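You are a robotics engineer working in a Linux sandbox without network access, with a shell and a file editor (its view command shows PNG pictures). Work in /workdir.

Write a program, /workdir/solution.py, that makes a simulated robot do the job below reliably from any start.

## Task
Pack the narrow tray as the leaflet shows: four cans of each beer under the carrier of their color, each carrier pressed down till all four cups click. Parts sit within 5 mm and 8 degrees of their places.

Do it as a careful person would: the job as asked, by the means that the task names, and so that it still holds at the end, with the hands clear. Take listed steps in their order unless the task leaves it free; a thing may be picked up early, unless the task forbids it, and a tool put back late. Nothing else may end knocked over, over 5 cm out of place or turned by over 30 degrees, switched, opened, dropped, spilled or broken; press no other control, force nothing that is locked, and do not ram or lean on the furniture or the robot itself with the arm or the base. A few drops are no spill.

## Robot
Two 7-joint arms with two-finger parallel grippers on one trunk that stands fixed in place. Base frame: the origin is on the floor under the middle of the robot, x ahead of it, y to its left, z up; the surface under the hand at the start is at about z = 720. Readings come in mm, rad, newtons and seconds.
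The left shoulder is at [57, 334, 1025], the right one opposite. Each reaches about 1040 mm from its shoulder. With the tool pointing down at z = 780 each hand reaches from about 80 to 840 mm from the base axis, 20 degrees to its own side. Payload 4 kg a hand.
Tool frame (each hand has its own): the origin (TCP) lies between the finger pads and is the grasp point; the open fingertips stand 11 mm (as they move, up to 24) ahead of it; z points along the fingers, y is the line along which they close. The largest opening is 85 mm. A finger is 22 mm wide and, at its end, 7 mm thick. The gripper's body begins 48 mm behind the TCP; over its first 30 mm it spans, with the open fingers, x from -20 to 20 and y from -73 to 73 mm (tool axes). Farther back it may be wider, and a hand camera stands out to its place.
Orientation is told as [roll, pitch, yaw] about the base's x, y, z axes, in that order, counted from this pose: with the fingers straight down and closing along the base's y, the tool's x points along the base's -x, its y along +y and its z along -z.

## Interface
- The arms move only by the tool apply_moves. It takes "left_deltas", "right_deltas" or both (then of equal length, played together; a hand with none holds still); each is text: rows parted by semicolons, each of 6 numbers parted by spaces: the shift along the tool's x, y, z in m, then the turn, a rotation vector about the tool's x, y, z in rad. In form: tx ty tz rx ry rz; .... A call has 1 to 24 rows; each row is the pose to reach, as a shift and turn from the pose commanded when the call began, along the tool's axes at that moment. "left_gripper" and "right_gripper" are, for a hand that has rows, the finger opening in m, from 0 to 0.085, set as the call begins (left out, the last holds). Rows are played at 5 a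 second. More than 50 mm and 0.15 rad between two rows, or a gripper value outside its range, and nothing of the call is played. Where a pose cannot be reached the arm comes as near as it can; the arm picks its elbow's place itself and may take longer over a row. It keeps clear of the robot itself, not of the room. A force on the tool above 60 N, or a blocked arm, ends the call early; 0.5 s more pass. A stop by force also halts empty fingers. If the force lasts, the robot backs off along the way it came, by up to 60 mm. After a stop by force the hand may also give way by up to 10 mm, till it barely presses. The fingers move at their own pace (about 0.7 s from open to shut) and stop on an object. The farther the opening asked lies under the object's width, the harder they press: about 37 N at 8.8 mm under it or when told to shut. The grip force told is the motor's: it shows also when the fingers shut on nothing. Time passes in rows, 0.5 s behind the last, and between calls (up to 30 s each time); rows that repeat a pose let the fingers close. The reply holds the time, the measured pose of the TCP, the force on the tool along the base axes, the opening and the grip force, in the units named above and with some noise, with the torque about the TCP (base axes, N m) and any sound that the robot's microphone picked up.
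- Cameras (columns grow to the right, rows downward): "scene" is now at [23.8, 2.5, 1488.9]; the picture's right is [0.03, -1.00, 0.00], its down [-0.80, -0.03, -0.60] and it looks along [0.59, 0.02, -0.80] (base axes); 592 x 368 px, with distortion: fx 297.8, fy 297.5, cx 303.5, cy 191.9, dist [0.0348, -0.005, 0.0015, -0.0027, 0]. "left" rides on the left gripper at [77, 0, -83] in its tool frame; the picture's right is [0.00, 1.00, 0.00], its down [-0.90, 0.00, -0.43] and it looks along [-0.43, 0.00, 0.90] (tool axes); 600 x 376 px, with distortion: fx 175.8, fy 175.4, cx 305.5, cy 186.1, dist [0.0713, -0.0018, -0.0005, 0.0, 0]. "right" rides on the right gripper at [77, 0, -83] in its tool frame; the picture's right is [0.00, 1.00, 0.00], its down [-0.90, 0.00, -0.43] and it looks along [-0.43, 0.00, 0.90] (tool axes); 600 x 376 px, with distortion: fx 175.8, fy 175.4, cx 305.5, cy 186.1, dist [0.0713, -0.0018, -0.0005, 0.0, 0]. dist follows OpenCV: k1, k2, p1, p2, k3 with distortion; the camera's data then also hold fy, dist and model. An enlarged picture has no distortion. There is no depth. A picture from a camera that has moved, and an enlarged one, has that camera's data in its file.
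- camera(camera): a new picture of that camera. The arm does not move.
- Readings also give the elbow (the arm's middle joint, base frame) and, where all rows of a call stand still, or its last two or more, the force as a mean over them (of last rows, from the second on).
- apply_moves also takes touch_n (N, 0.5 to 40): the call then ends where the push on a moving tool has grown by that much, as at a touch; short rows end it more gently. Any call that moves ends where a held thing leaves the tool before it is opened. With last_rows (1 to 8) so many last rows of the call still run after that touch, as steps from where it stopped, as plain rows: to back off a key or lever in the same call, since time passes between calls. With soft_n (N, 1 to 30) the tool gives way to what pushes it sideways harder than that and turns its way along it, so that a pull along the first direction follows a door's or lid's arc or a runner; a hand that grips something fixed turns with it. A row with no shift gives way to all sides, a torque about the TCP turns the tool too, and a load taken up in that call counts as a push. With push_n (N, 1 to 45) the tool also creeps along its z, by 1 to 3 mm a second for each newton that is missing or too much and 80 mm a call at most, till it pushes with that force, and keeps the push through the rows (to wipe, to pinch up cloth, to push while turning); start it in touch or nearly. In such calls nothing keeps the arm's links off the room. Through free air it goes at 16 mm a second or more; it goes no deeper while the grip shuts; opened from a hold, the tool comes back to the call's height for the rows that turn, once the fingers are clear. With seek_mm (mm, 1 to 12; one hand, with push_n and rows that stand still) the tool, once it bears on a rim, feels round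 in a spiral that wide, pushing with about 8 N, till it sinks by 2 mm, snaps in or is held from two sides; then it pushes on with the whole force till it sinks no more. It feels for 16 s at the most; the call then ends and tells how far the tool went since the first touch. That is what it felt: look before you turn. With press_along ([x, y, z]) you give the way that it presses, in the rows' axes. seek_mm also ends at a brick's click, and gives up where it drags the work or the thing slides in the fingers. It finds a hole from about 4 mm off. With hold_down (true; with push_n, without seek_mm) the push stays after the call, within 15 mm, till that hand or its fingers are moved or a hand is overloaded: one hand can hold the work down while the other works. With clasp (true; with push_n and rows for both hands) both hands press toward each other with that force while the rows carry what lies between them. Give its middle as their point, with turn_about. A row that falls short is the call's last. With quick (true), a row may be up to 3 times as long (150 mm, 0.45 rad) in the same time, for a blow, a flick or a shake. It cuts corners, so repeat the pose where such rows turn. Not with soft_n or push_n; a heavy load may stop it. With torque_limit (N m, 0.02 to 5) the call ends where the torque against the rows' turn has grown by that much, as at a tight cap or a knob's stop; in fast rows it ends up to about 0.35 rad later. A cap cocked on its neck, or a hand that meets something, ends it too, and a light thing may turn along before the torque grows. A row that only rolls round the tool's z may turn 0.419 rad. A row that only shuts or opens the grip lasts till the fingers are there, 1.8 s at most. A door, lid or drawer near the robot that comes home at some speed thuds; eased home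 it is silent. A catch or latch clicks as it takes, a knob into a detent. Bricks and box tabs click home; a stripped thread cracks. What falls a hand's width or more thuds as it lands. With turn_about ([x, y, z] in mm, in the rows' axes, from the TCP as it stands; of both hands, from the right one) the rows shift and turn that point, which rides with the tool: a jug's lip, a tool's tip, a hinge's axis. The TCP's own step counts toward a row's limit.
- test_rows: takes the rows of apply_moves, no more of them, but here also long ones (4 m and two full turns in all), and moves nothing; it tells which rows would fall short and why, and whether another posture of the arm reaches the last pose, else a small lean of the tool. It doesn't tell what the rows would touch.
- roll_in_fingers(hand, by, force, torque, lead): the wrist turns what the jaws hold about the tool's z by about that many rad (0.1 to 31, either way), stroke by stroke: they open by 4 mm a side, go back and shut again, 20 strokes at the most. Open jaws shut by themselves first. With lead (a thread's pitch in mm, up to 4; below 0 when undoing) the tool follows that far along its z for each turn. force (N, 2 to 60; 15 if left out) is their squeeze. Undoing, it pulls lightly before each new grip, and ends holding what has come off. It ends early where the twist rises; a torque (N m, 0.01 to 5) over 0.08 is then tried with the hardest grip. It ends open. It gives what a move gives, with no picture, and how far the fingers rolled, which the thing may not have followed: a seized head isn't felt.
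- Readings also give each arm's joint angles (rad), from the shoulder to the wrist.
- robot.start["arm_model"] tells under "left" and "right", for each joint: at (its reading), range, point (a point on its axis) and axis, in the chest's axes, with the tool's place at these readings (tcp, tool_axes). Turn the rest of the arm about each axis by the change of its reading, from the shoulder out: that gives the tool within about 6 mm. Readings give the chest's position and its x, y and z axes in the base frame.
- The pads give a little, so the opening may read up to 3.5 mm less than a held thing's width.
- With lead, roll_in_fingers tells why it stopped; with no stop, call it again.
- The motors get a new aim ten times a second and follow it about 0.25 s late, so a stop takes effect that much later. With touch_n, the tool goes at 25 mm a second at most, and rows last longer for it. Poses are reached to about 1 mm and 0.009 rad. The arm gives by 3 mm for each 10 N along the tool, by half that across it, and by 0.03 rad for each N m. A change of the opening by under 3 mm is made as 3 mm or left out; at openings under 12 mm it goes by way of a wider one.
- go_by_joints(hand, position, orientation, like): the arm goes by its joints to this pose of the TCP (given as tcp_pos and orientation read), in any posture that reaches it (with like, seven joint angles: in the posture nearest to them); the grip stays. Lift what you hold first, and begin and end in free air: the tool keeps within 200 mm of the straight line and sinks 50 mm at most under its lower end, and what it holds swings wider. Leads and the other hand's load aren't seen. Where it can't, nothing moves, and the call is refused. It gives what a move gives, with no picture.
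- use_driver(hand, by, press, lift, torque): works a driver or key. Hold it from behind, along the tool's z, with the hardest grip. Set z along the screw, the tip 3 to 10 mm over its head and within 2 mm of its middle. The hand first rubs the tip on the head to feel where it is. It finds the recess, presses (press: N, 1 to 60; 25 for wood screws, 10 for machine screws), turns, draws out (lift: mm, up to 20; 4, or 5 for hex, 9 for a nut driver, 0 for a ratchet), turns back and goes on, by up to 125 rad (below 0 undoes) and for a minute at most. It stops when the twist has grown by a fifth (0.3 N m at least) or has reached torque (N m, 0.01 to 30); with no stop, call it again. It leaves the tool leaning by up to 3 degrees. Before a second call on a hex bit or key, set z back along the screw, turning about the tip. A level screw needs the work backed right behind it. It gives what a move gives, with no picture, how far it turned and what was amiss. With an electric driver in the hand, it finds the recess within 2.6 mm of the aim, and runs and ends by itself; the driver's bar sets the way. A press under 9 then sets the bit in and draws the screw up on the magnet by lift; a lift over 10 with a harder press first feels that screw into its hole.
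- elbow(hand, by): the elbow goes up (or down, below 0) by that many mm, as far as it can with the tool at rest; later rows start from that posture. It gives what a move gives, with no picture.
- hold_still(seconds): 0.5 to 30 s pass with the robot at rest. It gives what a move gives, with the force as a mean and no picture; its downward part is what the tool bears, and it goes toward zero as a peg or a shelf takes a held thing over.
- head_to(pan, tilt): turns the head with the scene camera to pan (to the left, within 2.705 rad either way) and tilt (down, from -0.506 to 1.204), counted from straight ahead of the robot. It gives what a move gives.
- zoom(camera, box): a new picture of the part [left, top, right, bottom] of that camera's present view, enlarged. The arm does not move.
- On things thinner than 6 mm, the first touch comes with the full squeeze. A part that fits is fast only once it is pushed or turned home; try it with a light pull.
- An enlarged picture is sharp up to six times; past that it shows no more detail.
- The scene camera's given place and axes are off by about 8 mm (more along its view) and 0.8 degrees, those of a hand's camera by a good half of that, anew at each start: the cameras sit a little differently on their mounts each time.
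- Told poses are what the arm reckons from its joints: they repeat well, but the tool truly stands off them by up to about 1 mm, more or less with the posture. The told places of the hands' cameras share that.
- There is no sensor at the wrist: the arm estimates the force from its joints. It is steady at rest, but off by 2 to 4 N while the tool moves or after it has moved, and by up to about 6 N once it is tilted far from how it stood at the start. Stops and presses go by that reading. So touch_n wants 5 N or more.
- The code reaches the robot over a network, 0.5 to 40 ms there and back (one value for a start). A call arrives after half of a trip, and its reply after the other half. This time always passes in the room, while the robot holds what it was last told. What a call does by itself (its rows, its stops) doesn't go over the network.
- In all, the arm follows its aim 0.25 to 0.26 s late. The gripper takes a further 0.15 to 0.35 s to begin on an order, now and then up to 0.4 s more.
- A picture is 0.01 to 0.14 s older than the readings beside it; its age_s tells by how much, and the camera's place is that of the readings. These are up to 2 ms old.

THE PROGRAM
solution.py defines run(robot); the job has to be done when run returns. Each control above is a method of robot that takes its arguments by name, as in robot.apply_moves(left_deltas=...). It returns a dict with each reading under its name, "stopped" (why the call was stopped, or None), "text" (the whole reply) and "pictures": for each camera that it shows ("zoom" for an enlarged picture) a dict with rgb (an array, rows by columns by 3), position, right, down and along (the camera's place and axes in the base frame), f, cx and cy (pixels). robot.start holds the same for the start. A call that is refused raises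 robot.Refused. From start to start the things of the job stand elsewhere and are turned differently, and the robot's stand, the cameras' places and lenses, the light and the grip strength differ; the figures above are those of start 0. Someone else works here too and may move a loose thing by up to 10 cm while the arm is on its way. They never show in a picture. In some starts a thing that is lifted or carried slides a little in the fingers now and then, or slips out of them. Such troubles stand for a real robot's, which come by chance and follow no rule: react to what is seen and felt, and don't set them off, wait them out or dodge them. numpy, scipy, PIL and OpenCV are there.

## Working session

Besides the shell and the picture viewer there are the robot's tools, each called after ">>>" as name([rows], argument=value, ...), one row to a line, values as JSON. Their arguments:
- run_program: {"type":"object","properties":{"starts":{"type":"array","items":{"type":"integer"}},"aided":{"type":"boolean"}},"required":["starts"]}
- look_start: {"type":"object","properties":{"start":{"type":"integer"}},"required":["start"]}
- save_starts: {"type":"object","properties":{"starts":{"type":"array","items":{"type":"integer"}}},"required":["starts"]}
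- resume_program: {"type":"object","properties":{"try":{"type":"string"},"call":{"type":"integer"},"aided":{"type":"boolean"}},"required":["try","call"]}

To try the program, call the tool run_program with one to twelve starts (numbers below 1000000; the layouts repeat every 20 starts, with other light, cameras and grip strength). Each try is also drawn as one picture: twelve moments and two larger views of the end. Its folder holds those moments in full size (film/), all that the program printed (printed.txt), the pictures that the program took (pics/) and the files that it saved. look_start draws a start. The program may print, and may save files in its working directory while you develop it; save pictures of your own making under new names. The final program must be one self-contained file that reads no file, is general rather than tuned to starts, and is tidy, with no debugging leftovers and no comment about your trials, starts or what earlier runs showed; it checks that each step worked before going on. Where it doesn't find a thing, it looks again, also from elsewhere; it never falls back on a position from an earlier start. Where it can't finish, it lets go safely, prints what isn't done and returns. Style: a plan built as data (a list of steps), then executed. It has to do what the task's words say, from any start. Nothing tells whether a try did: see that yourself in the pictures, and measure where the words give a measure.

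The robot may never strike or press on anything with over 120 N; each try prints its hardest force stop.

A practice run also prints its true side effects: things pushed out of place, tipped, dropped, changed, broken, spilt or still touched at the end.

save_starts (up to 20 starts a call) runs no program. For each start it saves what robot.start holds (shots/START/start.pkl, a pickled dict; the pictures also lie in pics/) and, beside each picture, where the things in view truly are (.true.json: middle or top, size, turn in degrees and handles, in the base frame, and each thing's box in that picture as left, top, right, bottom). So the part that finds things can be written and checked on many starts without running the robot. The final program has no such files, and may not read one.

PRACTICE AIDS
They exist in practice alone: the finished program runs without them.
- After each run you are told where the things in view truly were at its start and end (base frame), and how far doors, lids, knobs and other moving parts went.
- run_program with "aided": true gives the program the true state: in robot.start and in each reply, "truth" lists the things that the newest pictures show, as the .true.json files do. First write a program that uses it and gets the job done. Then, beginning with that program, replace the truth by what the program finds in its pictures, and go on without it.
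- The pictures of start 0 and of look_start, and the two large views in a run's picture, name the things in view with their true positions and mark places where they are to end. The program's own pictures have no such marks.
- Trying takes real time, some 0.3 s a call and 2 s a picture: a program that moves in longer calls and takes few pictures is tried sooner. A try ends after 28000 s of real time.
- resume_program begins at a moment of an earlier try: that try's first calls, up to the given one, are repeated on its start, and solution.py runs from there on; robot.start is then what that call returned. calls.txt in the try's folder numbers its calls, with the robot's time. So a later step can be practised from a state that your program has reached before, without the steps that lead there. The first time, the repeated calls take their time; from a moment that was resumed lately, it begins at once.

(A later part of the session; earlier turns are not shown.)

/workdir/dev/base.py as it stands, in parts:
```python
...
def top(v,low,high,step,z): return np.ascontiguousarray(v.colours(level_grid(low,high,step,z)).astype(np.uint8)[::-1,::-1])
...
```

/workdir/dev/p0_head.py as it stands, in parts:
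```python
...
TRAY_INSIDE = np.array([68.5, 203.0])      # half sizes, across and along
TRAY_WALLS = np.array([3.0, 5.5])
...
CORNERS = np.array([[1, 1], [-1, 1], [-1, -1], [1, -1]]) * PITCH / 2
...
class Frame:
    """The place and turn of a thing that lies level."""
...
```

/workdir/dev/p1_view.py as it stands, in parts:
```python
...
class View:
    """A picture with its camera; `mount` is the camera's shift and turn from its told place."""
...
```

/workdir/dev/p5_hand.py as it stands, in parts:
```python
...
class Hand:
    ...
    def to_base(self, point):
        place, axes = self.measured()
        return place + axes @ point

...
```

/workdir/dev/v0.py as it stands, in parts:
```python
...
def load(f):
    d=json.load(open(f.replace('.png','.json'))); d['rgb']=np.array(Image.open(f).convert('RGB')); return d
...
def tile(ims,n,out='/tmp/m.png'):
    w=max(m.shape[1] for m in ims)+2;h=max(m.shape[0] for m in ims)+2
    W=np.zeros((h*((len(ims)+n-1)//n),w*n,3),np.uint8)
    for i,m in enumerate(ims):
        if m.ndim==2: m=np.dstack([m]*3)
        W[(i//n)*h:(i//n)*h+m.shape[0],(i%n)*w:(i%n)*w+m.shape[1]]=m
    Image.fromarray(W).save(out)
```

```bash
cd /workdir/dev; cat p7_cans.py; cat m1.py dbg.py base.py res.py t16.py
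```

```text
# ---------------------------------------------------------------- moving cans

CARRY_RISE = CAN_HEIGHT + 24
WIDE_OPEN, JUST_OPEN, CAN_GRIP = 85.0, 73.0, 54.0
DETOUR_COST = 8.0


@dataclass
class Transfer:
    """A way to take a can to where its lid is at `target`."""
    cost: float
    hand: Hand
    can: Lid
    target: np.ndarray
    pick: Pose
    drop: Pose


@dataclass
class HeldCan:
    """`lid` and the upward `axis` are in the tool's axes; `home` is the pose in which it was taken."""
    lid: np.ndarray
    axis: np.ndarray
    home: Pose
    first_drop: float = 0.0
    slide: float = 0.0

    @property
    def foot(self):
        return self.lid - (CAN_HEIGHT + self.slide) * self.axis


def best_pose(hand, lid, others, hold, opening, wanted_room, yaws):
    """The best way to have the fingers round the can under `lid`, as (cost, pose), or None. `hold`
    is the tool's tilt and how far the TCP lies below the lid and behind the can's axis."""
    tilt, depth, behind = hold
    outline, options = gripper_outline(opening), []
    others = [other for other in others if norm(other - lid) < 200]
    for yaw in yaws:
        pose = Pose(lid - lifted(behind * unit(yaw), depth), yaw, tilt)
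        slack = min(hand.slack(pose), hand.slack(pose.shifted(z=CARRY_RISE)))
        gap = room(pose.place + outline @ pose.axes.T, others) if slack > 0 else 0
        if gap > 2:
            options.append((max(0, 25 - slack) / 10 + 6 * max(0, 1 - gap / wanted_room)
                            + 0.3 * abs(yaw - hand.heading(lid) - 0.2 * hand.side), pose))
    return min(options, key=lambda option: option[0], default=None)


def plan_transfers(place, can, target, others):
    """Each hand's best ways, one for each tilt, to take a can to the target past the other lids."""
    yaws, plans = place.tray.yaw + np.radians(np.arange(-180, 181, 7.5)), []
    pick_room, drop_room = ((JUST_OPEN, 4) if place.in_tray(lid) else (WIDE_OPEN, 10) for lid in (can.centre, target))
    for hand in place.hands:
        for tilt in np.radians([0, 8, 14, 20, 25]):
            options = []
            for depth, aside in ((18, 0), (18, 3), (18, -3), (15, 0), (15, 3), (12, 0), (12, 3)):
                hold = tilt, depth, 7 * math.tan(tilt) + aside
                drop = best_pose(hand, target, others, hold, *drop_room, yaws)
                pick = drop and best_pose(hand, can.centre, others, hold, *pick_room, yaws)
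                if pick:
                    cost = pick[0] + drop[0] + 6 * tilt + (18 - depth) / 2 + abs(aside) / 3
                    options.append(Transfer(cost, hand, can, target, pick[1], drop[1]))
            plans += cheapest(options)[:1]
    return cheapest(plans)


def cheapest(plans):
    return sorted(plans, key=lambda plan: plan.cost)


def least_cost(plans):
    return plans[0].cost if plans else 3 * DETOUR_COST


def plan_detours(place, can, target):
    """Ways to stand a can where another one stood, for the other hand to take it on from there."""
    others, plans = place.lids(without=can), []
    for stand in place.free_stands(can):
        onward = plan_transfers(place, Lid(stand, 1.0, 1.0, can.colour), target, others)
        for plan in plan_transfers(place, can, stand, others) if onward else []:
            plan.cost += onward[0].cost + DETOUR_COST
            plans.append(plan)
    return plans


def plan_column(place, cans, targets):
    """Ways to put one of the cans at one of a column's targets; each is also charged with the best
    way that it leaves for the other can and target."""
    plans = []
    for can in cans:
        for target in targets:
            later = 0
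            if len(cans) > 1 and len(targets) > 1:
                second, last = cans[can is cans[0]], targets[target is targets[0]]
                others = [lid for lid in place.lids(without=can) if lid is not second.centre] + [target]
                later = least_cost(plan_transfers(place, second, last, others))
            ways = plan_transfers(place, can, target, place.lids(without=can))
            for plan in ways + (plan_detours(place, can, target) if least_cost(ways) > DETOUR_COST else []):
                plan.cost += later
                plans.append(plan)
    return cheapest(plans)


def first_in_reach(plans):
    for plan in plans:
        pick, drop = plan.pick, plan.drop
        if plan.hand.reaches(pick.shifted(z=75), pick, pick.shifted(z=CARRY_RISE), drop.shifted(z=CARRY_RISE), drop):
            debug("plan", plan.hand.name, plan.can.colour, plan.can.centre[:2], plan.target[:2], "cost %.1f yaws %.0f %.0f tilt %.0f" % (plan.cost, math.degrees(pick.yaw), math.degrees(drop.yaw), math.degrees(pick.tilt)), plan.can.centre - pick.place, "t", plan.hand.reply["time_s"])
            return plan
        debug("not in reach", plan.hand.name, np.degrees([pick.yaw, drop.yaw, pick.tilt]))
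    return None


def seen_drop(hand):
    """How far the held can's lid is seen below where it was taken to be."""
    expected = hand.to_base(hand.load.lid)
    drop = lid_drop(hand.look(around([expected, expected - 12 * UP], 42)), expected)
    if drop is None:
        raise Setback("the can isn't seen in the fingers")
    return drop


def pick_can(place, plan):
    """Closes the fingers on a can, having seen that it and its neighbours still stand as surveyed."""
    hand, known = plan.hand, plan.can.centre
    hand.move(plan.pick.shifted(z=75), opening=JUST_OPEN if place.in_tray(known) else WIDE_OPEN)
    seen = find_lids(hand.look(around(known, 100)), known[:2] - 130, known[:2] + 130, known[2])
    own = [lid.centre for lid in seen if norm(lid.centre - known) < 8]
    if not own or any(min(norm(lid.centre - np.array(place.lids()))) > 10 for lid in seen):
        debug("hover", known, [l.centre for l in seen])
        raise Setback("the cans don't stand as they did")
    lid = own[0]
    pose = plan.pick.shifted(*(lid - known))
    hand.move(pose.shifted(z=40))
    if hand.feel(pose, 8.0):
        raise Setback("the fingers met something on the way down to the can")
    hand.centre(pose.axes.T @ (lid - pose.place), lid, within=0.8)
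    between_pads = np.array([1.0, 0.0, 1.0])
    hand.load = HeldCan(hand.to_tool(lid) * between_pads, hand.measured()[1][2] * between_pads, hand.aim)
    if abs(hand.grip(CAN_GRIP) - 2 * CAN_RADIUS) > 4:
        raise Setback("the fingers didn't close on the can")
    hand.load.first_drop = seen_drop(hand)
    debug(" picked", lid - known, hand.load.first_drop, hand.reading("grip_width"), hand.reading("grasp_force"))
    if abs(hand.load.first_drop) > 3:
        raise Setback("the can doesn't sit well in the fingers")


def roomiest_spot(slot, packed):
    """The spot near a slot, in the tray's own axes, where a can goes down clear of walls and cans."""
    spots = slot + trial_grid((5, 0.25), (5, 0.25))
    gaps = (TRAY_INSIDE - CAN_RADIUS - np.abs(spots)).min(1)
    for other in packed:
        gaps = np.minimum(gaps, norm(spots - other) - 2 * CAN_RADIUS)
    return spots[(np.minimum(gaps, 3.0) - 0.1 * norm(spots - slot)).argmax()]


def lower_can(hand, z, force=8.0, step=10.0):
    """Lowers the held can's foot to a height; tells whether it touched something before."""
    return hand.feel(hand.aim.shifted(z=z - hand.to_base(hand.load.foot)[2]), force, step)


def release_can(hand, floor, opening):
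    """Stands the held can on the floor just below it, lets go and draws the fingers up."""
    touched = lower_can(hand, floor - 5, 6.0, 1.5)
    debug(" set", touched, hand.to_base(hand.load.foot), hand.to_base(hand.load.foot)[2] - floor, hand.reading("contact_force"))
    if not touched:
        raise Setback("the can didn't reach the floor")
    hand.load = None
    hand.grip(opening)
    hand.move(hand.aim.shifted(z=60), step=12.0)


def descend(hand, spot, levels, floor):
    """Lowers the held can over a spot, level by level, until it hangs just above the floor."""
    for level in [*levels, floor + 4]:
        hand.centre(hand.load.foot, spot)
        if lower_can(hand, level):
            height = hand.to_base(hand.load.foot)[2] - floor
            hand.load.slide = seen_drop(hand) - hand.load.first_drop
            debug(" touched at", height, "slide", hand.load.slide, hand.reading("contact_force"))
            if hand.to_base(hand.load.foot)[2] > floor + 3:
                raise Setback("the can met something on the way down")
            hand.move(hand.aim.shifted(z=4))
            return


def set_in_tray(place, plan):
    hand, tray, packed = plan.hand, place.tray, place.packed(without=plan.can)
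    slot, floor = tray.to_own(plan.target), place.table + TRAY_FLOOR
    hiding = place.lids(without=plan.can) + [hand.to_base(hand.load.lid)]
    seen, share = fit_tray(place.overlook(place.tray_outline()), tray, hiding, packed)
    debug(" over slot", seen.to_base(slot) - plan.target[:2], share, "slide", hand.load.slide)
    if share < 0.5 or norm(seen.to_base(slot) - plan.target[:2]) > 2.5:
        raise Setback("the tray doesn't lie as it did")
    beside = any(norm(other - slot) < 1.2 * PITCH for other in packed)
    levels = [place.lid_level + 2] * beside + [tray.centre[2] + 6]
    descend(hand, tray.to_base(roomiest_spot(slot, packed)), levels, floor)
    hand.centre(hand.load.foot, plan.target)
    debug(" aimed", tray.to_own(hand.to_base(hand.load.foot)) - slot)
    release_can(hand, floor, JUST_OPEN)


def transfer(place, plan):
    hand = plan.hand
    pick_can(place, plan)
    hand.move(hand.aim.shifted(z=CARRY_RISE), step=30.0)
    hand.move(plan.drop.shifted(z=CARRY_RISE))
    hand.load.slide = seen_drop(hand) - hand.load.first_drop
    if place.in_tray(plan.target):
        set_in_tray(place, plan)
    else:
        descend(hand, plan.target, [], place.table)
        release_can(hand, place.table, WIDE_OPEN)
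    plan.can.centre = plan.target


def put_can_back(place, hand):
    """Stands the held can where it was taken from, or just lets go if it hasn't left that place."""
    home = hand.load.home
    if norm(hand.aim.place - home.place) > 3:
        hand.move(hand.aim.at(home.place[2] + CARRY_RISE), step=20.0)
        hand.move(home.shifted(z=CARRY_RISE), step=30.0)
        if not hand.feel(home.shifted(z=-5), 8.0) or hand.aim.place[2] > home.place[2] + 30:
            raise Setback("the can's former place is taken")
    hand.load = None
    hand.grip(JUST_OPEN if place.in_tray(home.place) else WIDE_OPEN)


def pack_column(place, colour, column):
    """Stands two cans of a colour in a column of the tray."""
    slots = [slot_place(column, row) for row in (0, 1)]
    for _ in range(6):
        targets = [lifted(place.tray.to_base(slot), place.lid_level + TRAY_FLOOR)
                   for slot in slots if not place.can_at(slot)]
        if not targets:
            return
        loose = [can for can in place.cans if can.colour == colour and not place.in_tray(can.centre)]
        loose.sort(key=lambda can: -can.centre[1])
        if not loose:
            raise Setback(f"no {colour} can is seen standing")
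        plan = first_in_reach(plan_column(place, loose[:len(targets)], targets))
        if not plan:
            raise Setback(f"no way is found to bring a {colour} can to its place")
        transfer(place, plan)
        place.survey_tray() if place.in_tray(plan.target) else place.survey()
    raise Setback(f"the {colour} cans don't stay in their places")

def recover(place):
    for hand in place.hands:
        if hand.load and abs(hand.reading("grip_width") - 66) < 5:
            put_can_back(place, hand)
        hand.load = None
    place.survey()

def run(robot):
    place = Workplace(robot)
    place.make_ready()
    place.calibrate()
    debug("CAL", (place.table, place.head_mount.tolist(), [h.mount.tolist() for h in place.hands]))
    place.survey()
    for column in range(6):
        for attempt in range(3):
            try:
                if attempt: recover(place)
                pack_column(place, ("orange", "blue", "white")[column // 2], column)
                break
            except Setback as e:
                print("SETBACK", e)
        else:
            robot.camera(camera="scene")
            return
    debug("DONE")


def debug(*a):
    np.set_printoptions(precision=2, suppress=True, linewidth=200)
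    print(*[round(float(x), 3) if isinstance(x, (float, np.floating)) else x for x in a])

KNOWN = ("time_s", "left", "right", "chest", "head pan")
def debug_reply(reply):
    extra = [l for l in reply["text"].split("\n") if not l.startswith(KNOWN) and "as much as was asked" not in l]
    if extra:
        print("  REPLY t=%.1f" % reply["time_s"], " | ".join(extra))
import glob,os
_d=os.path.dirname(os.path.abspath('base.py'))
for _f in sorted(glob.glob('/workdir/dev/p[0-9]_*.py')): exec(compile(open(_f).read(),_f,'exec'))
from v0 import load, tile
import time,pickle,json
np.set_printoptions(precision=2,suppress=True,linewidth=200)
def top(v,low,high,step,z): return np.ascontiguousarray(v.colours(level_grid(low,high,step,z)).astype(np.uint8)[::-1,::-1])
def tri(views,pix):
    A=np.zeros((3,3));b=np.zeros(3)
    for v,p in zip(views,pix):
        q=cv2.undistortPoints(np.array([[p]],float),np.array([[v.focal[0],0,v.centre[0]],[0,v.focal[1],v.centre[1]],[0,0,1]]),v.dist).ravel()
        d=v.axes@np.r_[q,1]; d/=norm(d); M=np.eye(3)-np.outer(d,d); A+=M; b+=M@v.place
    return np.linalg.solve(A,b)
def debug(*a): print(*[round(float(x), 3) if isinstance(x, (float, np.floating)) else x for x in a])
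class Fake:
    def __init__(s,i=0): s.start=pickle.load(open(f'/workdir/shots/{i}/start.pkl','rb'))

def resumed(robot, start, run_dir):
    import pickle
    first = pickle.load(open(f"/workdir/shots/{start}/start.pkl", "rb"))
    now = robot.start if "left_tcp_pos" in robot.start else robot.hold_still(seconds=0.5)
    robot.start = first
    place = Workplace(robot)
    line = [l for l in open(f"/workdir/runs/{run_dir}/printed.txt") if l.startswith("CAL")][0]
    table, head, hands = eval(line[4:])
    place.table, place.head_mount = float(table), np.array(head)
    for hand, mount in zip(place.hands, hands):
        hand.mount, hand.reply = np.array(mount), now
        hand.aim = hand.measured_pose()
    return place
exec(open('base.py').read())
import sys
for i in range(8):
    P=Workplace(Fake(i)); v=View(Fake(i).start['pictures']['scene'])
    L=find_lids(v,(200,-600),(850,600),877); T=find_tray(v,(380,-200),(720,200),779,[])
    if T is None: T=Frame(np.array([560,0,779.]),0)
    # fill unseen cans at random
    rng=np.random.default_rng(i)
    for side in (1,-1):
        for col in ('orange','blue','white'):
            while sum(l.colour==col and side*(l.centre[1]-T.centre[1])>0 for l in L)<2:
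                p=lifted(T.to_base([rng.uniform(-190,170),side*rng.uniform(270,440)]),877.)
                if all(norm(p-l.centre)>100 for l in L): L.append(Lid(p,1,1,col))
    P.tray=T; P.cans=L; t=time.time(); print(i,T.centre[:2],round(math.degrees(T.yaw)),end=': ')
    for column in range(6):
        col=("orange", "blue", "white")[column // 2]
        for k in range(2):
            slots = [slot_place(column, row) for row in (0, 1)]
            targets = [lifted(P.tray.to_base(slot), 880.) for slot in slots if not P.can_at(slot)]
            loose = sorted((can for can in P.cans if can.colour == col and not P.in_tray(can.centre)), key=lambda can: -can.centre[1])
            pl=column_transfers(P,loose[:len(targets)],targets)
            if not pl: print('NONE',end=' '); loose[0].centre=targets[0]; continue
            p=pl[0]; print('%s%d t%.0f d%.0f c%.0f'%(p.hand.name[0],column,math.degrees(p.pick.tilt),(p.can.centre-p.pick.place)[2],p.cost),end=' | '); p.can.centre=p.target
    print('%.0fs'%(time.time()-t))
```

```bash
cd /workdir; ls runs; for d in runs/019_start2[024] runs/020_start[13567]; do echo $d; grep LAYOUT $d/printed.txt | cut -c1-1500; done; ls runs/020_start1 runs/020_start1/pics | head -60
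```

```text
001_start0
003_start0
004_start0
005_start0
006_start0
007_start0
008_start0
009_start0
010_start0
011_start0
012_start0
013_start0
013_start2
014_start0
014_start1
014_start2
014_start3
014_start4
014_start5
014_start6
014_start7
015_start0
016_start0
017_start2
018_start4
019_start1
019_start20
019_start22
019_start24
019_start3
019_start5
019_start6
019_start7
020_start1
020_start3
020_start5
020_start6
020_start7
runs/019_start20
LAYOUT {'tray': ([580.1979103337089, 8.407225957151233, 778.9545348875115], np.float64(0.055996628491563456)), 'cans': [('orange', [526.0, 282.1, 876.3]), ('blue', [396.0, 303.8, 876.3]), ('white', [386.5, 436.2, 876.3]), ('white', [629.2, 297.8, 876.3]), ('blue', [570.4, 430.0, 876.3]), ('orange', [733.2, 372.3, 876.3]), ('orange', [423.6, -275.9, 876.3]), ('orange', [529.3, -404.6, 876.3]), ('blue', [669.7, -282.8, 876.3]), ('blue', [421.4, -384.6, 876.3]), ('white', [683.5, -407.5, 876.3]), ('white', [558.7, -274.7, 876.3])], 'carriers': [('blue', [404.3, -153.8, 750.8], np.float64(0.003), np.float64(1.015), np.float64(0.87)), ('white', [403.4, 175.0, 750.8], np.float64(0.002), np.float64(1.014), np.float64(0.87)), ('orange', [405.0, -0.2, 750.8], np.float64(-0.008), np.float64(1.014), np.float64(0.81))]}
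runs/019_start22
LAYOUT {'tray': ([620.5830978632298, -20.313454344494094, 779.065027203572], np.float64(-0.03209851999119366)), 'cans': [('orange', [576.7, 239.1, 876.4]), ('blue', [454.5, 249.6, 876.4]), ('orange', [754.6, 380.0, 876.4]), ('blue', [600.1, 381.0, 876.4]), ('white', [474.3, 385.3, 876.4]), ('white', [757.5, 239.6, 876.4]), ('orange', [466.0, -331.1, 876.4]), ('blue', [422.4, -431.5, 876.4]), ('orange', [579.3, -477.1, 876.4]), ('blue', [735.2, -330.1, 876.4]), ('white', [568.4, -331.5, 876.4]), ('white', [679.4, -425.3, 876.4])], 'carriers': [('blue', [454.4, -203.2, 750.9], np.float64(-0.001), np.float64(1.011), np.float64(0.89)), ('white', [454.5, 125.1, 750.9], np.float64(-0.001), np.float64(1.013), np.float64(0.86)), ('orange', [454.6, -44.1, 750.9], np.float64(-0.005), np.float64(1.01), np.float64(0.84))]}
runs/019_start24
LAYOUT {'tray': ([579.956973587176, -90.07250162842188, 779.0064872492648], np.float64(0.0015347152982543631)), 'cans': [('orange', [524.9, 202.3, 876.3]), ('blue', [398.3, 200.0, 876.3]), ('orange', [731.7, 318.5, 876.3]), ('blue', [628.8, 326.5, 876.3]), ('white', [676.1, 184.3, 876.3]), ('white', [443.8, 356.4, 876.3]), ('orange', [425.8, -380.6, 876.3]), ('blue', [647.5, -364.3, 876.3]), ('orange', [527.5, -491.1, 876.3]), ('blue', [400.0, -519.1, 876.3]), ('white', [541.0, -370.0, 876.3]), ('white', [632.8, -481.9, 876.3])], 'carriers': [('white', [404.4, 75.2, 750.8], np.float64(0.002), np.float64(1.013), np.float64(0.85)), ('blue', [404.8, -253.0, 750.8], np.float64(-0.0), np.float64(1.012), np.float64(0.84)), ('orange', [404.6, -88.8, 750.8], np.float64(0.003), np.float64(1.01), np.float64(0.72))]}
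runs/020_start1
LAYOUT {'tray': ([493.48716230414885, 33.97403988381423, 779.0315873714939], np.float64(-0.15241113870453976)), 'cans': [('orange', [421.2, 305.0, 876.3]), ('blue', [324.3, 301.9, 876.3]), ('orange', [631.6, 316.1, 876.3]), ('blue', [515.2, 435.1, 876.3]), ('white', [276.4, 427.5, 876.3]), ('white', [533.9, 313.5, 876.3]), ('orange', [325.5, -281.7, 876.3]), ('blue', [627.6, -260.2, 876.3]), ('orange', [425.8, -381.8, 876.3]), ('blue', [317.4, -415.0, 876.3]), ('white', [506.3, -276.3, 876.3]), ('white', [534.8, -392.7, 876.3])], 'carriers': [('white', [303.8, 174.4, 750.8], np.float64(0.004), np.float64(1.017), np.float64(0.85)), ('blue', [304.4, -154.1, 750.8], np.float64(0.006), np.float64(1.017), np.float64(0.8)), ('orange', [304.3, 10.1, 750.8], np.float64(-0.0), np.float64(1.014), np.float64(0.71))]}
runs/020_start3
LAYOUT {'tray': ([522.9415974366995, 98.55804162780272, 779.0674462774522], np.float64(0.2607693936740118)), 'cans': [('orange', [424.4, 374.4, 876.4]), ('blue', [324.8, 402.4, 876.4]), ('white', [357.7, 509.5, 876.4]), ('blue', [459.5, 535.8, 876.4]), ('orange', [576.7, 523.7, 876.4]), ('white', [615.7, 422.3, 876.4]), ('blue', [562.7, -180.1, 876.4]), ('orange', [425.7, -281.0, 876.4]), ('orange', [294.3, -176.9, 876.4]), ('blue', [301.2, -290.4, 876.4]), ('white', [422.6, -181.7, 876.4]), ('white', [529.2, -315.0, 876.4])], 'carriers': [('blue', [304.8, -53.9, 750.9], np.float64(-0.001), np.float64(1.015), np.float64(0.85)), ('white', [304.3, 274.8, 750.9], np.float64(0.002), np.float64(1.014), np.float64(0.85)), ('orange', [304.4, 110.3, 750.9], np.float64(-0.0), np.float64(1.018), np.float64(0.77))]}
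runs/020_start5
LAYOUT {'tray': ([539.5732872816798, -23.981100764903196, 779.2296897707974], np.float64(0.05074604664368356)), 'cans': [('orange', [474.3, 252.4, 876.5]), ('orange', [632.7, 361.2, 876.5]), ('blue', [361.4, 262.3, 876.5]), ('blue', [503.7, 400.7, 876.5]), ('white', [582.1, 249.0, 876.5]), ('white', [396.5, 393.3, 876.5]), ('orange', [370.8, -332.5, 876.5]), ('orange', [476.1, -432.3, 876.5]), ('blue', [332.7, -455.5, 876.5]), ('blue', [620.3, -316.4, 876.5]), ('white', [505.8, -315.3, 876.5]), ('white', [607.3, -448.7, 876.5])], 'carriers': [('white', [353.5, 124.8, 751.0], np.float64(0.002), np.float64(1.015), np.float64(0.89)), ('blue', [354.2, -204.0, 751.0], np.float64(0.003), np.float64(1.013), np.float64(0.84)), ('orange', [353.9, -39.5, 751.0], np.float64(0.004), np.float64(1.011), np.float64(0.73))]}
runs/020_start6
LAYOUT {'tray': ([542.632365657295, -31.65598144958142, 778.4562372127281], np.float64(-0.014157866013801276)), 'cans': [('orange', [478.7, 249.6, 875.8]), ('orange', [686.6, 244.0, 875.8]), ('blue', [375.0, 248.6, 875.8]), ('white', [368.3, 388.6, 875.8]), ('blue', [566.1, 390.4, 875.8]), ('white', [578.8, 278.4, 875.8]), ('orange', [375.1, -332.4, 875.8]), ('orange', [475.0, -432.7, 875.8]), ('blue', [594.7, -326.3, 875.8]), ('blue', [369.4, -434.1, 875.8]), ('white', [480.5, -303.9, 875.8]), ('white', [651.3, -436.5, 875.8])], 'carriers': [('white', [354.7, 124.2, 750.3], np.float64(-0.001), np.float64(1.016), np.float64(0.9)), ('blue', [354.3, -204.5, 750.3], np.float64(-0.001), np.float64(1.015), np.float64(0.84)), ('orange', [354.5, -40.0, 750.3], np.float64(0.002), np.float64(1.014), np.float64(0.76))]}
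runs/020_start7
LAYOUT {'tray': ([475.7716769511728, 36.046818738828165, 779.2407315191007], np.float64(0.06313162123211292)), 'cans': [('orange', [424.8, 329.3, 876.5]), ('orange', [537.1, 469.0, 876.5]), ('blue', [325.4, 352.0, 876.5]), ('blue', [437.8, 447.9, 876.5]), ('white', [536.4, 342.3, 876.5]), ('white', [275.4, 476.4, 876.5]), ('orange', [335.7, -230.1, 876.5]), ('orange', [425.8, -367.0, 876.5]), ('blue', [289.9, -359.3, 876.5]), ('blue', [523.4, -225.8, 876.5]), ('white', [424.8, -231.5, 876.5]), ('white', [571.2, -343.0, 876.5])], 'carriers': [('blue', [304.1, -103.9, 751.0], np.float64(0.0), np.float64(1.014), np.float64(0.86)), ('white', [304.4, 224.5, 751.0], np.float64(-0.001), np.float64(1.014), np.float64(0.85)), ('orange', [304.3, 60.3, 751.0], np.float64(0.002), np.float64(1.013), np.float64(0.69))]}
runs/020_start1:
calls.txt
film
film.png
pics
printed.txt
solution.py

runs/020_start1/pics:
000_left.json
000_left.png
000_right.json
000_right.png
000_scene.json
000_scene.png
009_scene.json
009_scene.png
010_zoom.json
010_zoom.png
011_zoom.json
011_zoom.png
012_zoom.json
012_zoom.png
013_zoom.json
013_zoom.png
014_zoom.json
014_zoom.png
015_zoom.json
015_zoom.png
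016_zoom.json
016_zoom.png
019_zoom.json
019_zoom.png
023_zoom.json
023_zoom.png
026_zoom.json
026_zoom.png
029_zoom.json
029_zoom.png
033_zoom.json
033_zoom.png
036_zoom.json
036_zoom.png
040_zoom.json
040_zoom.png
043_zoom.json
043_zoom.png
046_zoom.json
046_zoom.png
050_zoom.json
050_zoom.png
053_zoom.json
053_zoom.png
056_zoom.json
056_zoom.png
060_zoom.json
060_zoom.png
064_zoom.json
064_zoom.png
066_zoom.json
```

View /workdir/start0/pics/000_scene.png

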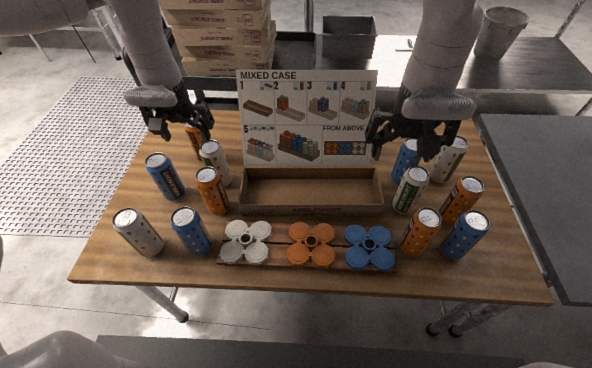

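```bash
cd /workdir; ls runs/001_start0/pics | head -40; ls runs/003_start0/pics | head -40; tail -5 runs/020_start1/calls.txt | cut -c1-200; ls runs/020_start1/pics | tail -8; cat mont.py; cat dev/e8.py; cat dev/v0.py
```

```text
000_left.json
000_left.png
000_right.json
000_right.png
000_scene.json
000_scene.png
000_left.json
000_left.png
000_right.json
000_right.png
000_scene.json
000_scene.png
001_zoom.json
001_zoom.png
002_zoom.json
002_zoom.png
003_zoom.json
003_zoom.png
004_zoom.json
004_zoom.png
005_zoom.json
005_zoom.png
006_zoom.json
006_zoom.png
007_zoom.json
007_zoom.png
58 52.7 s zoom
59 53.0 s zoom
60 53.1 s zoom
61 53.3 s zoom
62 53.9 s camera
067_zoom.json
067_zoom.png
068_zoom.json
068_zoom.png
069_zoom.json
069_zoom.png
070_scene.json
070_scene.png
import sys
from PIL import Image
out=sys.argv[1]; n=int(sys.argv[2]); sc=float(sys.argv[3]); fs=sys.argv[4:]
ims=[Image.open(f).convert('RGB') for f in fs]
ims=[m.resize((int(m.width*sc),int(m.height*sc)),Image.LANCZOS) for m in ims]
w=max(m.width for m in ims);h=max(m.height for m in ims)
W=Image.new('RGB',(w*n,h*((len(ims)+n-1)//n)))
for i,m in enumerate(ims): W.paste(m,((i%n)*w,(i//n)*h))
W.save(out)

def run(robot):
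    import pickle
    place = Workplace(robot)
    place.make_ready()
    place.calibrate()
    debug("CAL", (place.table, place.head_mount.tolist(), [h.mount.tolist() for h in place.hands]))
    place.survey()
    low, high = place.tray.centre[:2] - (300, 330), place.tray.centre[:2] + (-40, 330)
    z = place.table + RACK_CUP_HEIGHT
    cs = find_carriers(place.overlook(level_grid(low, high, 20.0, z)), low, high, z, place.lids())
    debug("LAYOUT", dict(tray=(place.tray.centre.tolist(), place.tray.yaw), cans=[(c.colour, c.centre.round(1).tolist()) for c in place.cans], carriers=[(c.colour, c.centre.round(1).tolist(), round(c.yaw, 3), round(c.scale, 3), round(c.share, 2)) for c in cs]))
    robot.camera(camera="scene")
import numpy as np, cv2, json, glob
from PIL import Image
def load(f):
    d=json.load(open(f.replace('.png','.json'))); d['rgb']=np.array(Image.open(f).convert('RGB')); return d
class Cam:
    def __init__(s,d):
        s.rgb=d['rgb']; s.p=np.array(d['position'],float); s.R=np.array([d['right'],d['down'],d['along']],float).T
        s.fx=d['f']; s.fy=d.get('fy',d['f']); s.cx=d['cx']; s.cy=d['cy']; s.k=np.array(d.get('dist',[0]*5),float)
    def proj(s,X):
        c=(np.asarray(X,float)-s.p)@s.R; z=np.maximum(c[...,2],1e-3); x=c[...,0]/z; y=c[...,1]/z; r=np.minimum(x*x+y*y,9); k=s.k
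        g=1+k[0]*r+k[1]*r*r+k[4]*r**3
        return np.stack([s.fx*(x*g+2*k[2]*x*y+k[3]*(r+2*x*x))+s.cx, s.fy*(y*g+k[2]*(r+2*y*y)+2*k[3]*x*y)+s.cy],-1)
    def rect(s,z,x0,x1,y0,y1,res):
        xs=np.arange(x1,x0,-res); ys=np.arange(y1,y0,-res); X,Y=np.meshgrid(xs,ys,indexing='ij')
        uv=s.proj(np.stack([X,Y,np.full_like(X,z)],-1)).astype(np.float32)
        return cv2.remap(s.rgb,uv[...,0],uv[...,1],cv2.INTER_CUBIC)
def tile(ims,n,out='/tmp/m.png'):
    w=max(m.shape[1] for m in ims)+2;h=max(m.shape[0] for m in ims)+2
    W=np.zeros((h*((len(ims)+n-1)//n),w*n,3),np.uint8)
    for i,m in enumerate(ims):
        if m.ndim==2: m=np.dstack([m]*3)
        W[(i//n)*h:(i//n)*h+m.shape[0],(i%n)*w:(i%n)*w+m.shape[1]]=m
    Image.fromarray(W).save(out)
```

```bash
cd /workdir; python3 mont.py /tmp/m.png 3 1.0 runs/003_start0/pics/00[1-7]_zoom.png runs/020_start1/pics/070_scene.png runs/020_start1/pics/069_zoom.png
```

```text
(no output)
```

View /tmp/m.png

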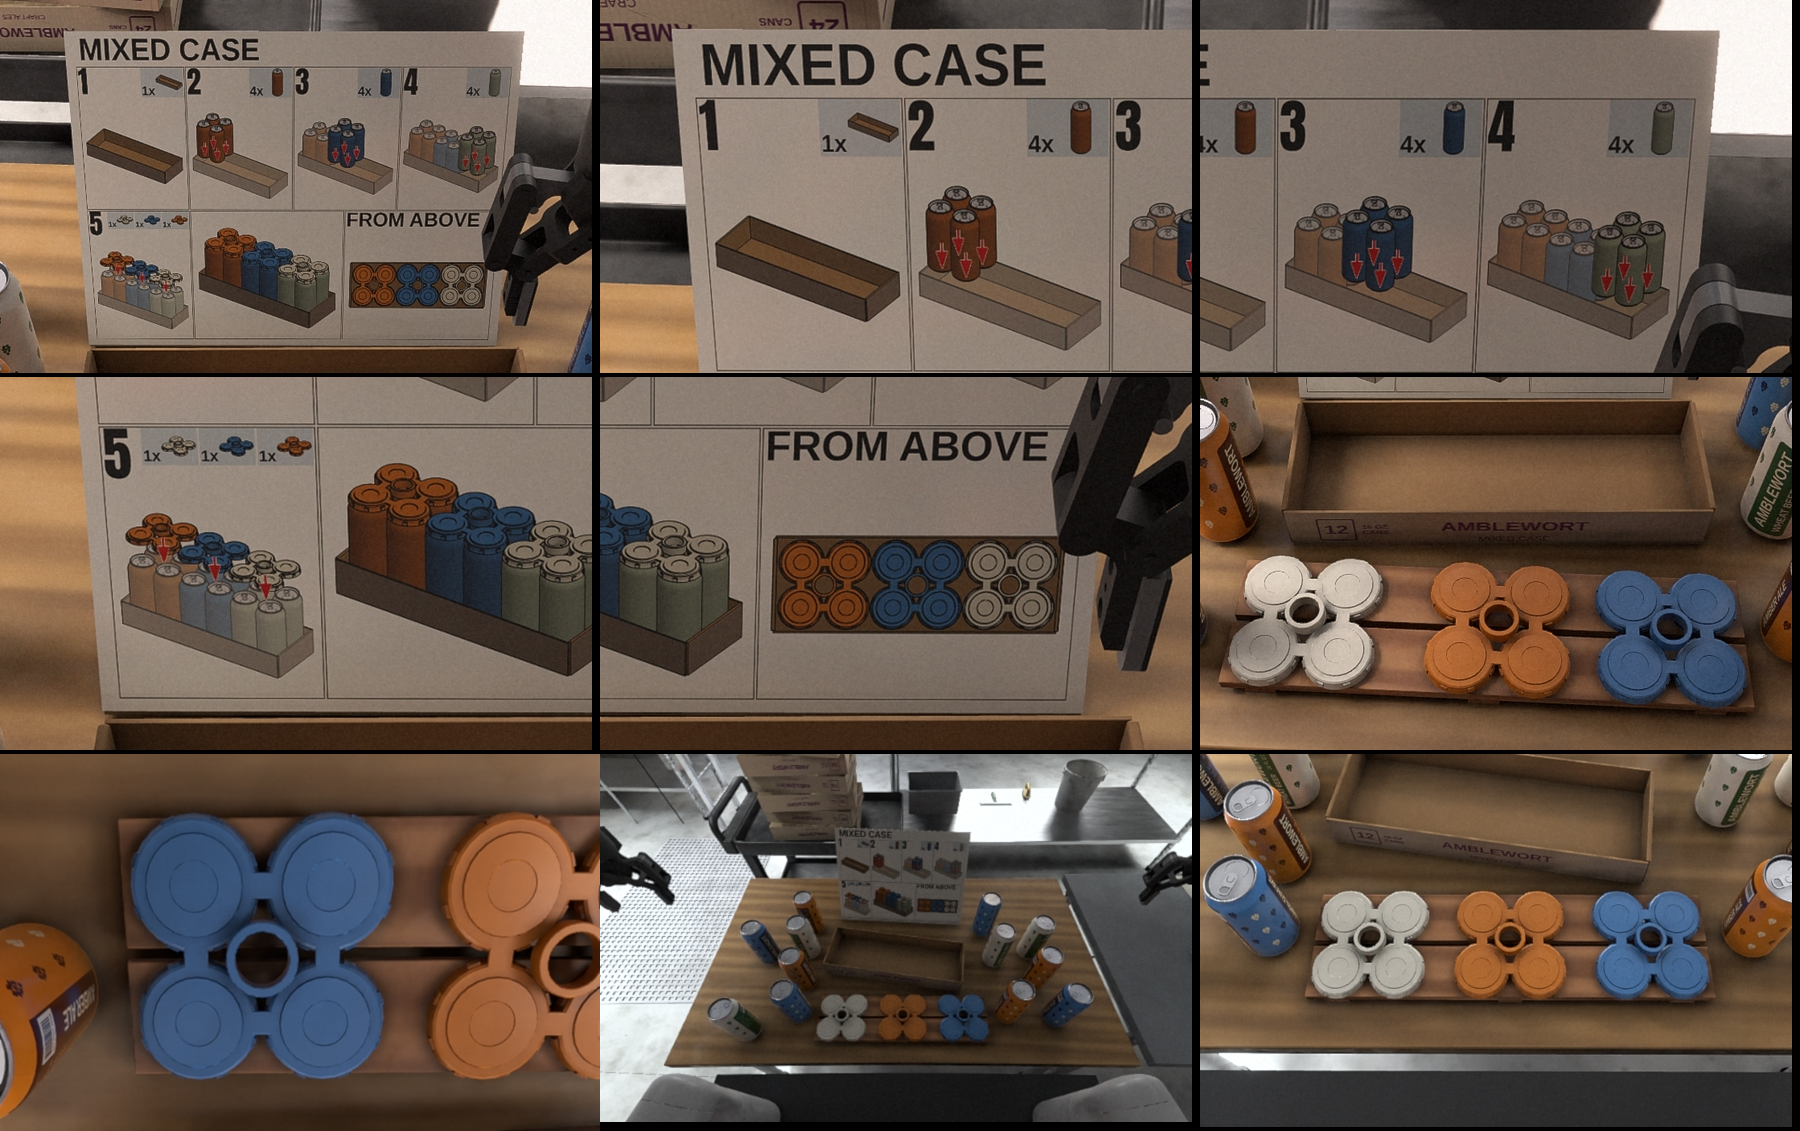

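```bash
cd /workdir/dev; cat > lay.py <<'EOF'
RUNS={0:'019_start20',1:'020_start1',2:'019_start22',3:'020_start3',4:'019_start24',5:'020_start5',6:'020_start6',7:'020_start7'}
def layout(i):
    t=open(f'/workdir/runs/{RUNS[i]}/printed.txt').read().split('\n')
    L=eval([l for l in t if l.startswith('LAYOUT')][0][7:]); C=eval([l for l in t if l.startswith('CAL')][0][4:])
    v=View(load(sorted(glob.glob(f'/workdir/runs/{RUNS[i]}/pics/*_scene.png'))[-1]),np.array(C[1]))
    return L,C,v
EOF
cat > t18.py <<'EOF'
exec(open('base.py').read()); exec(open('lay.py').read())
ims=[]
for i in range(8):
    L,C,v=layout(i); lo,hi=(120,-760),(1040,760); s=2.0
    im=top(v,lo,hi,s,720.); im=np.clip(im*1.6,0,255).astype(np.uint8)
    px=lambda p:(int((hi[1]-p[1])/s),int((hi[0]-p[0])/s))
    for x in range(200,1001,100): cv2.line(im,px((x,760)),px((x,735)),(0,255,0),1); cv2.putText(im,str(x),px((x,735)),0,0.35,(0,255,0))
    for y in range(-700,701,100): cv2.line(im,px((120,y)),px((145,y)),(0,255,0),1); cv2.putText(im,str(y),px((150,y+20)),0,0.35,(0,255,0))
    T=Frame(np.array(L['tray'][0]),L['tray'][1])
    cv2.polylines(im,[np.array([px(p) for p in T.to_base(np.sign(CORNERS)*(TRAY_INSIDE+TRAY_WALLS))])],True,(255,255,0))
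    for c,p in L['cans']: cv2.circle(im,px(p),16,(255,0,0),1)
    for c in L['carriers']: cv2.circle(im,px(c[1]),30,(0,255,255),1)
    ims.append(im)
tile(ims,2)
EOF
python3 t18.py
```

```text
(no output)
```

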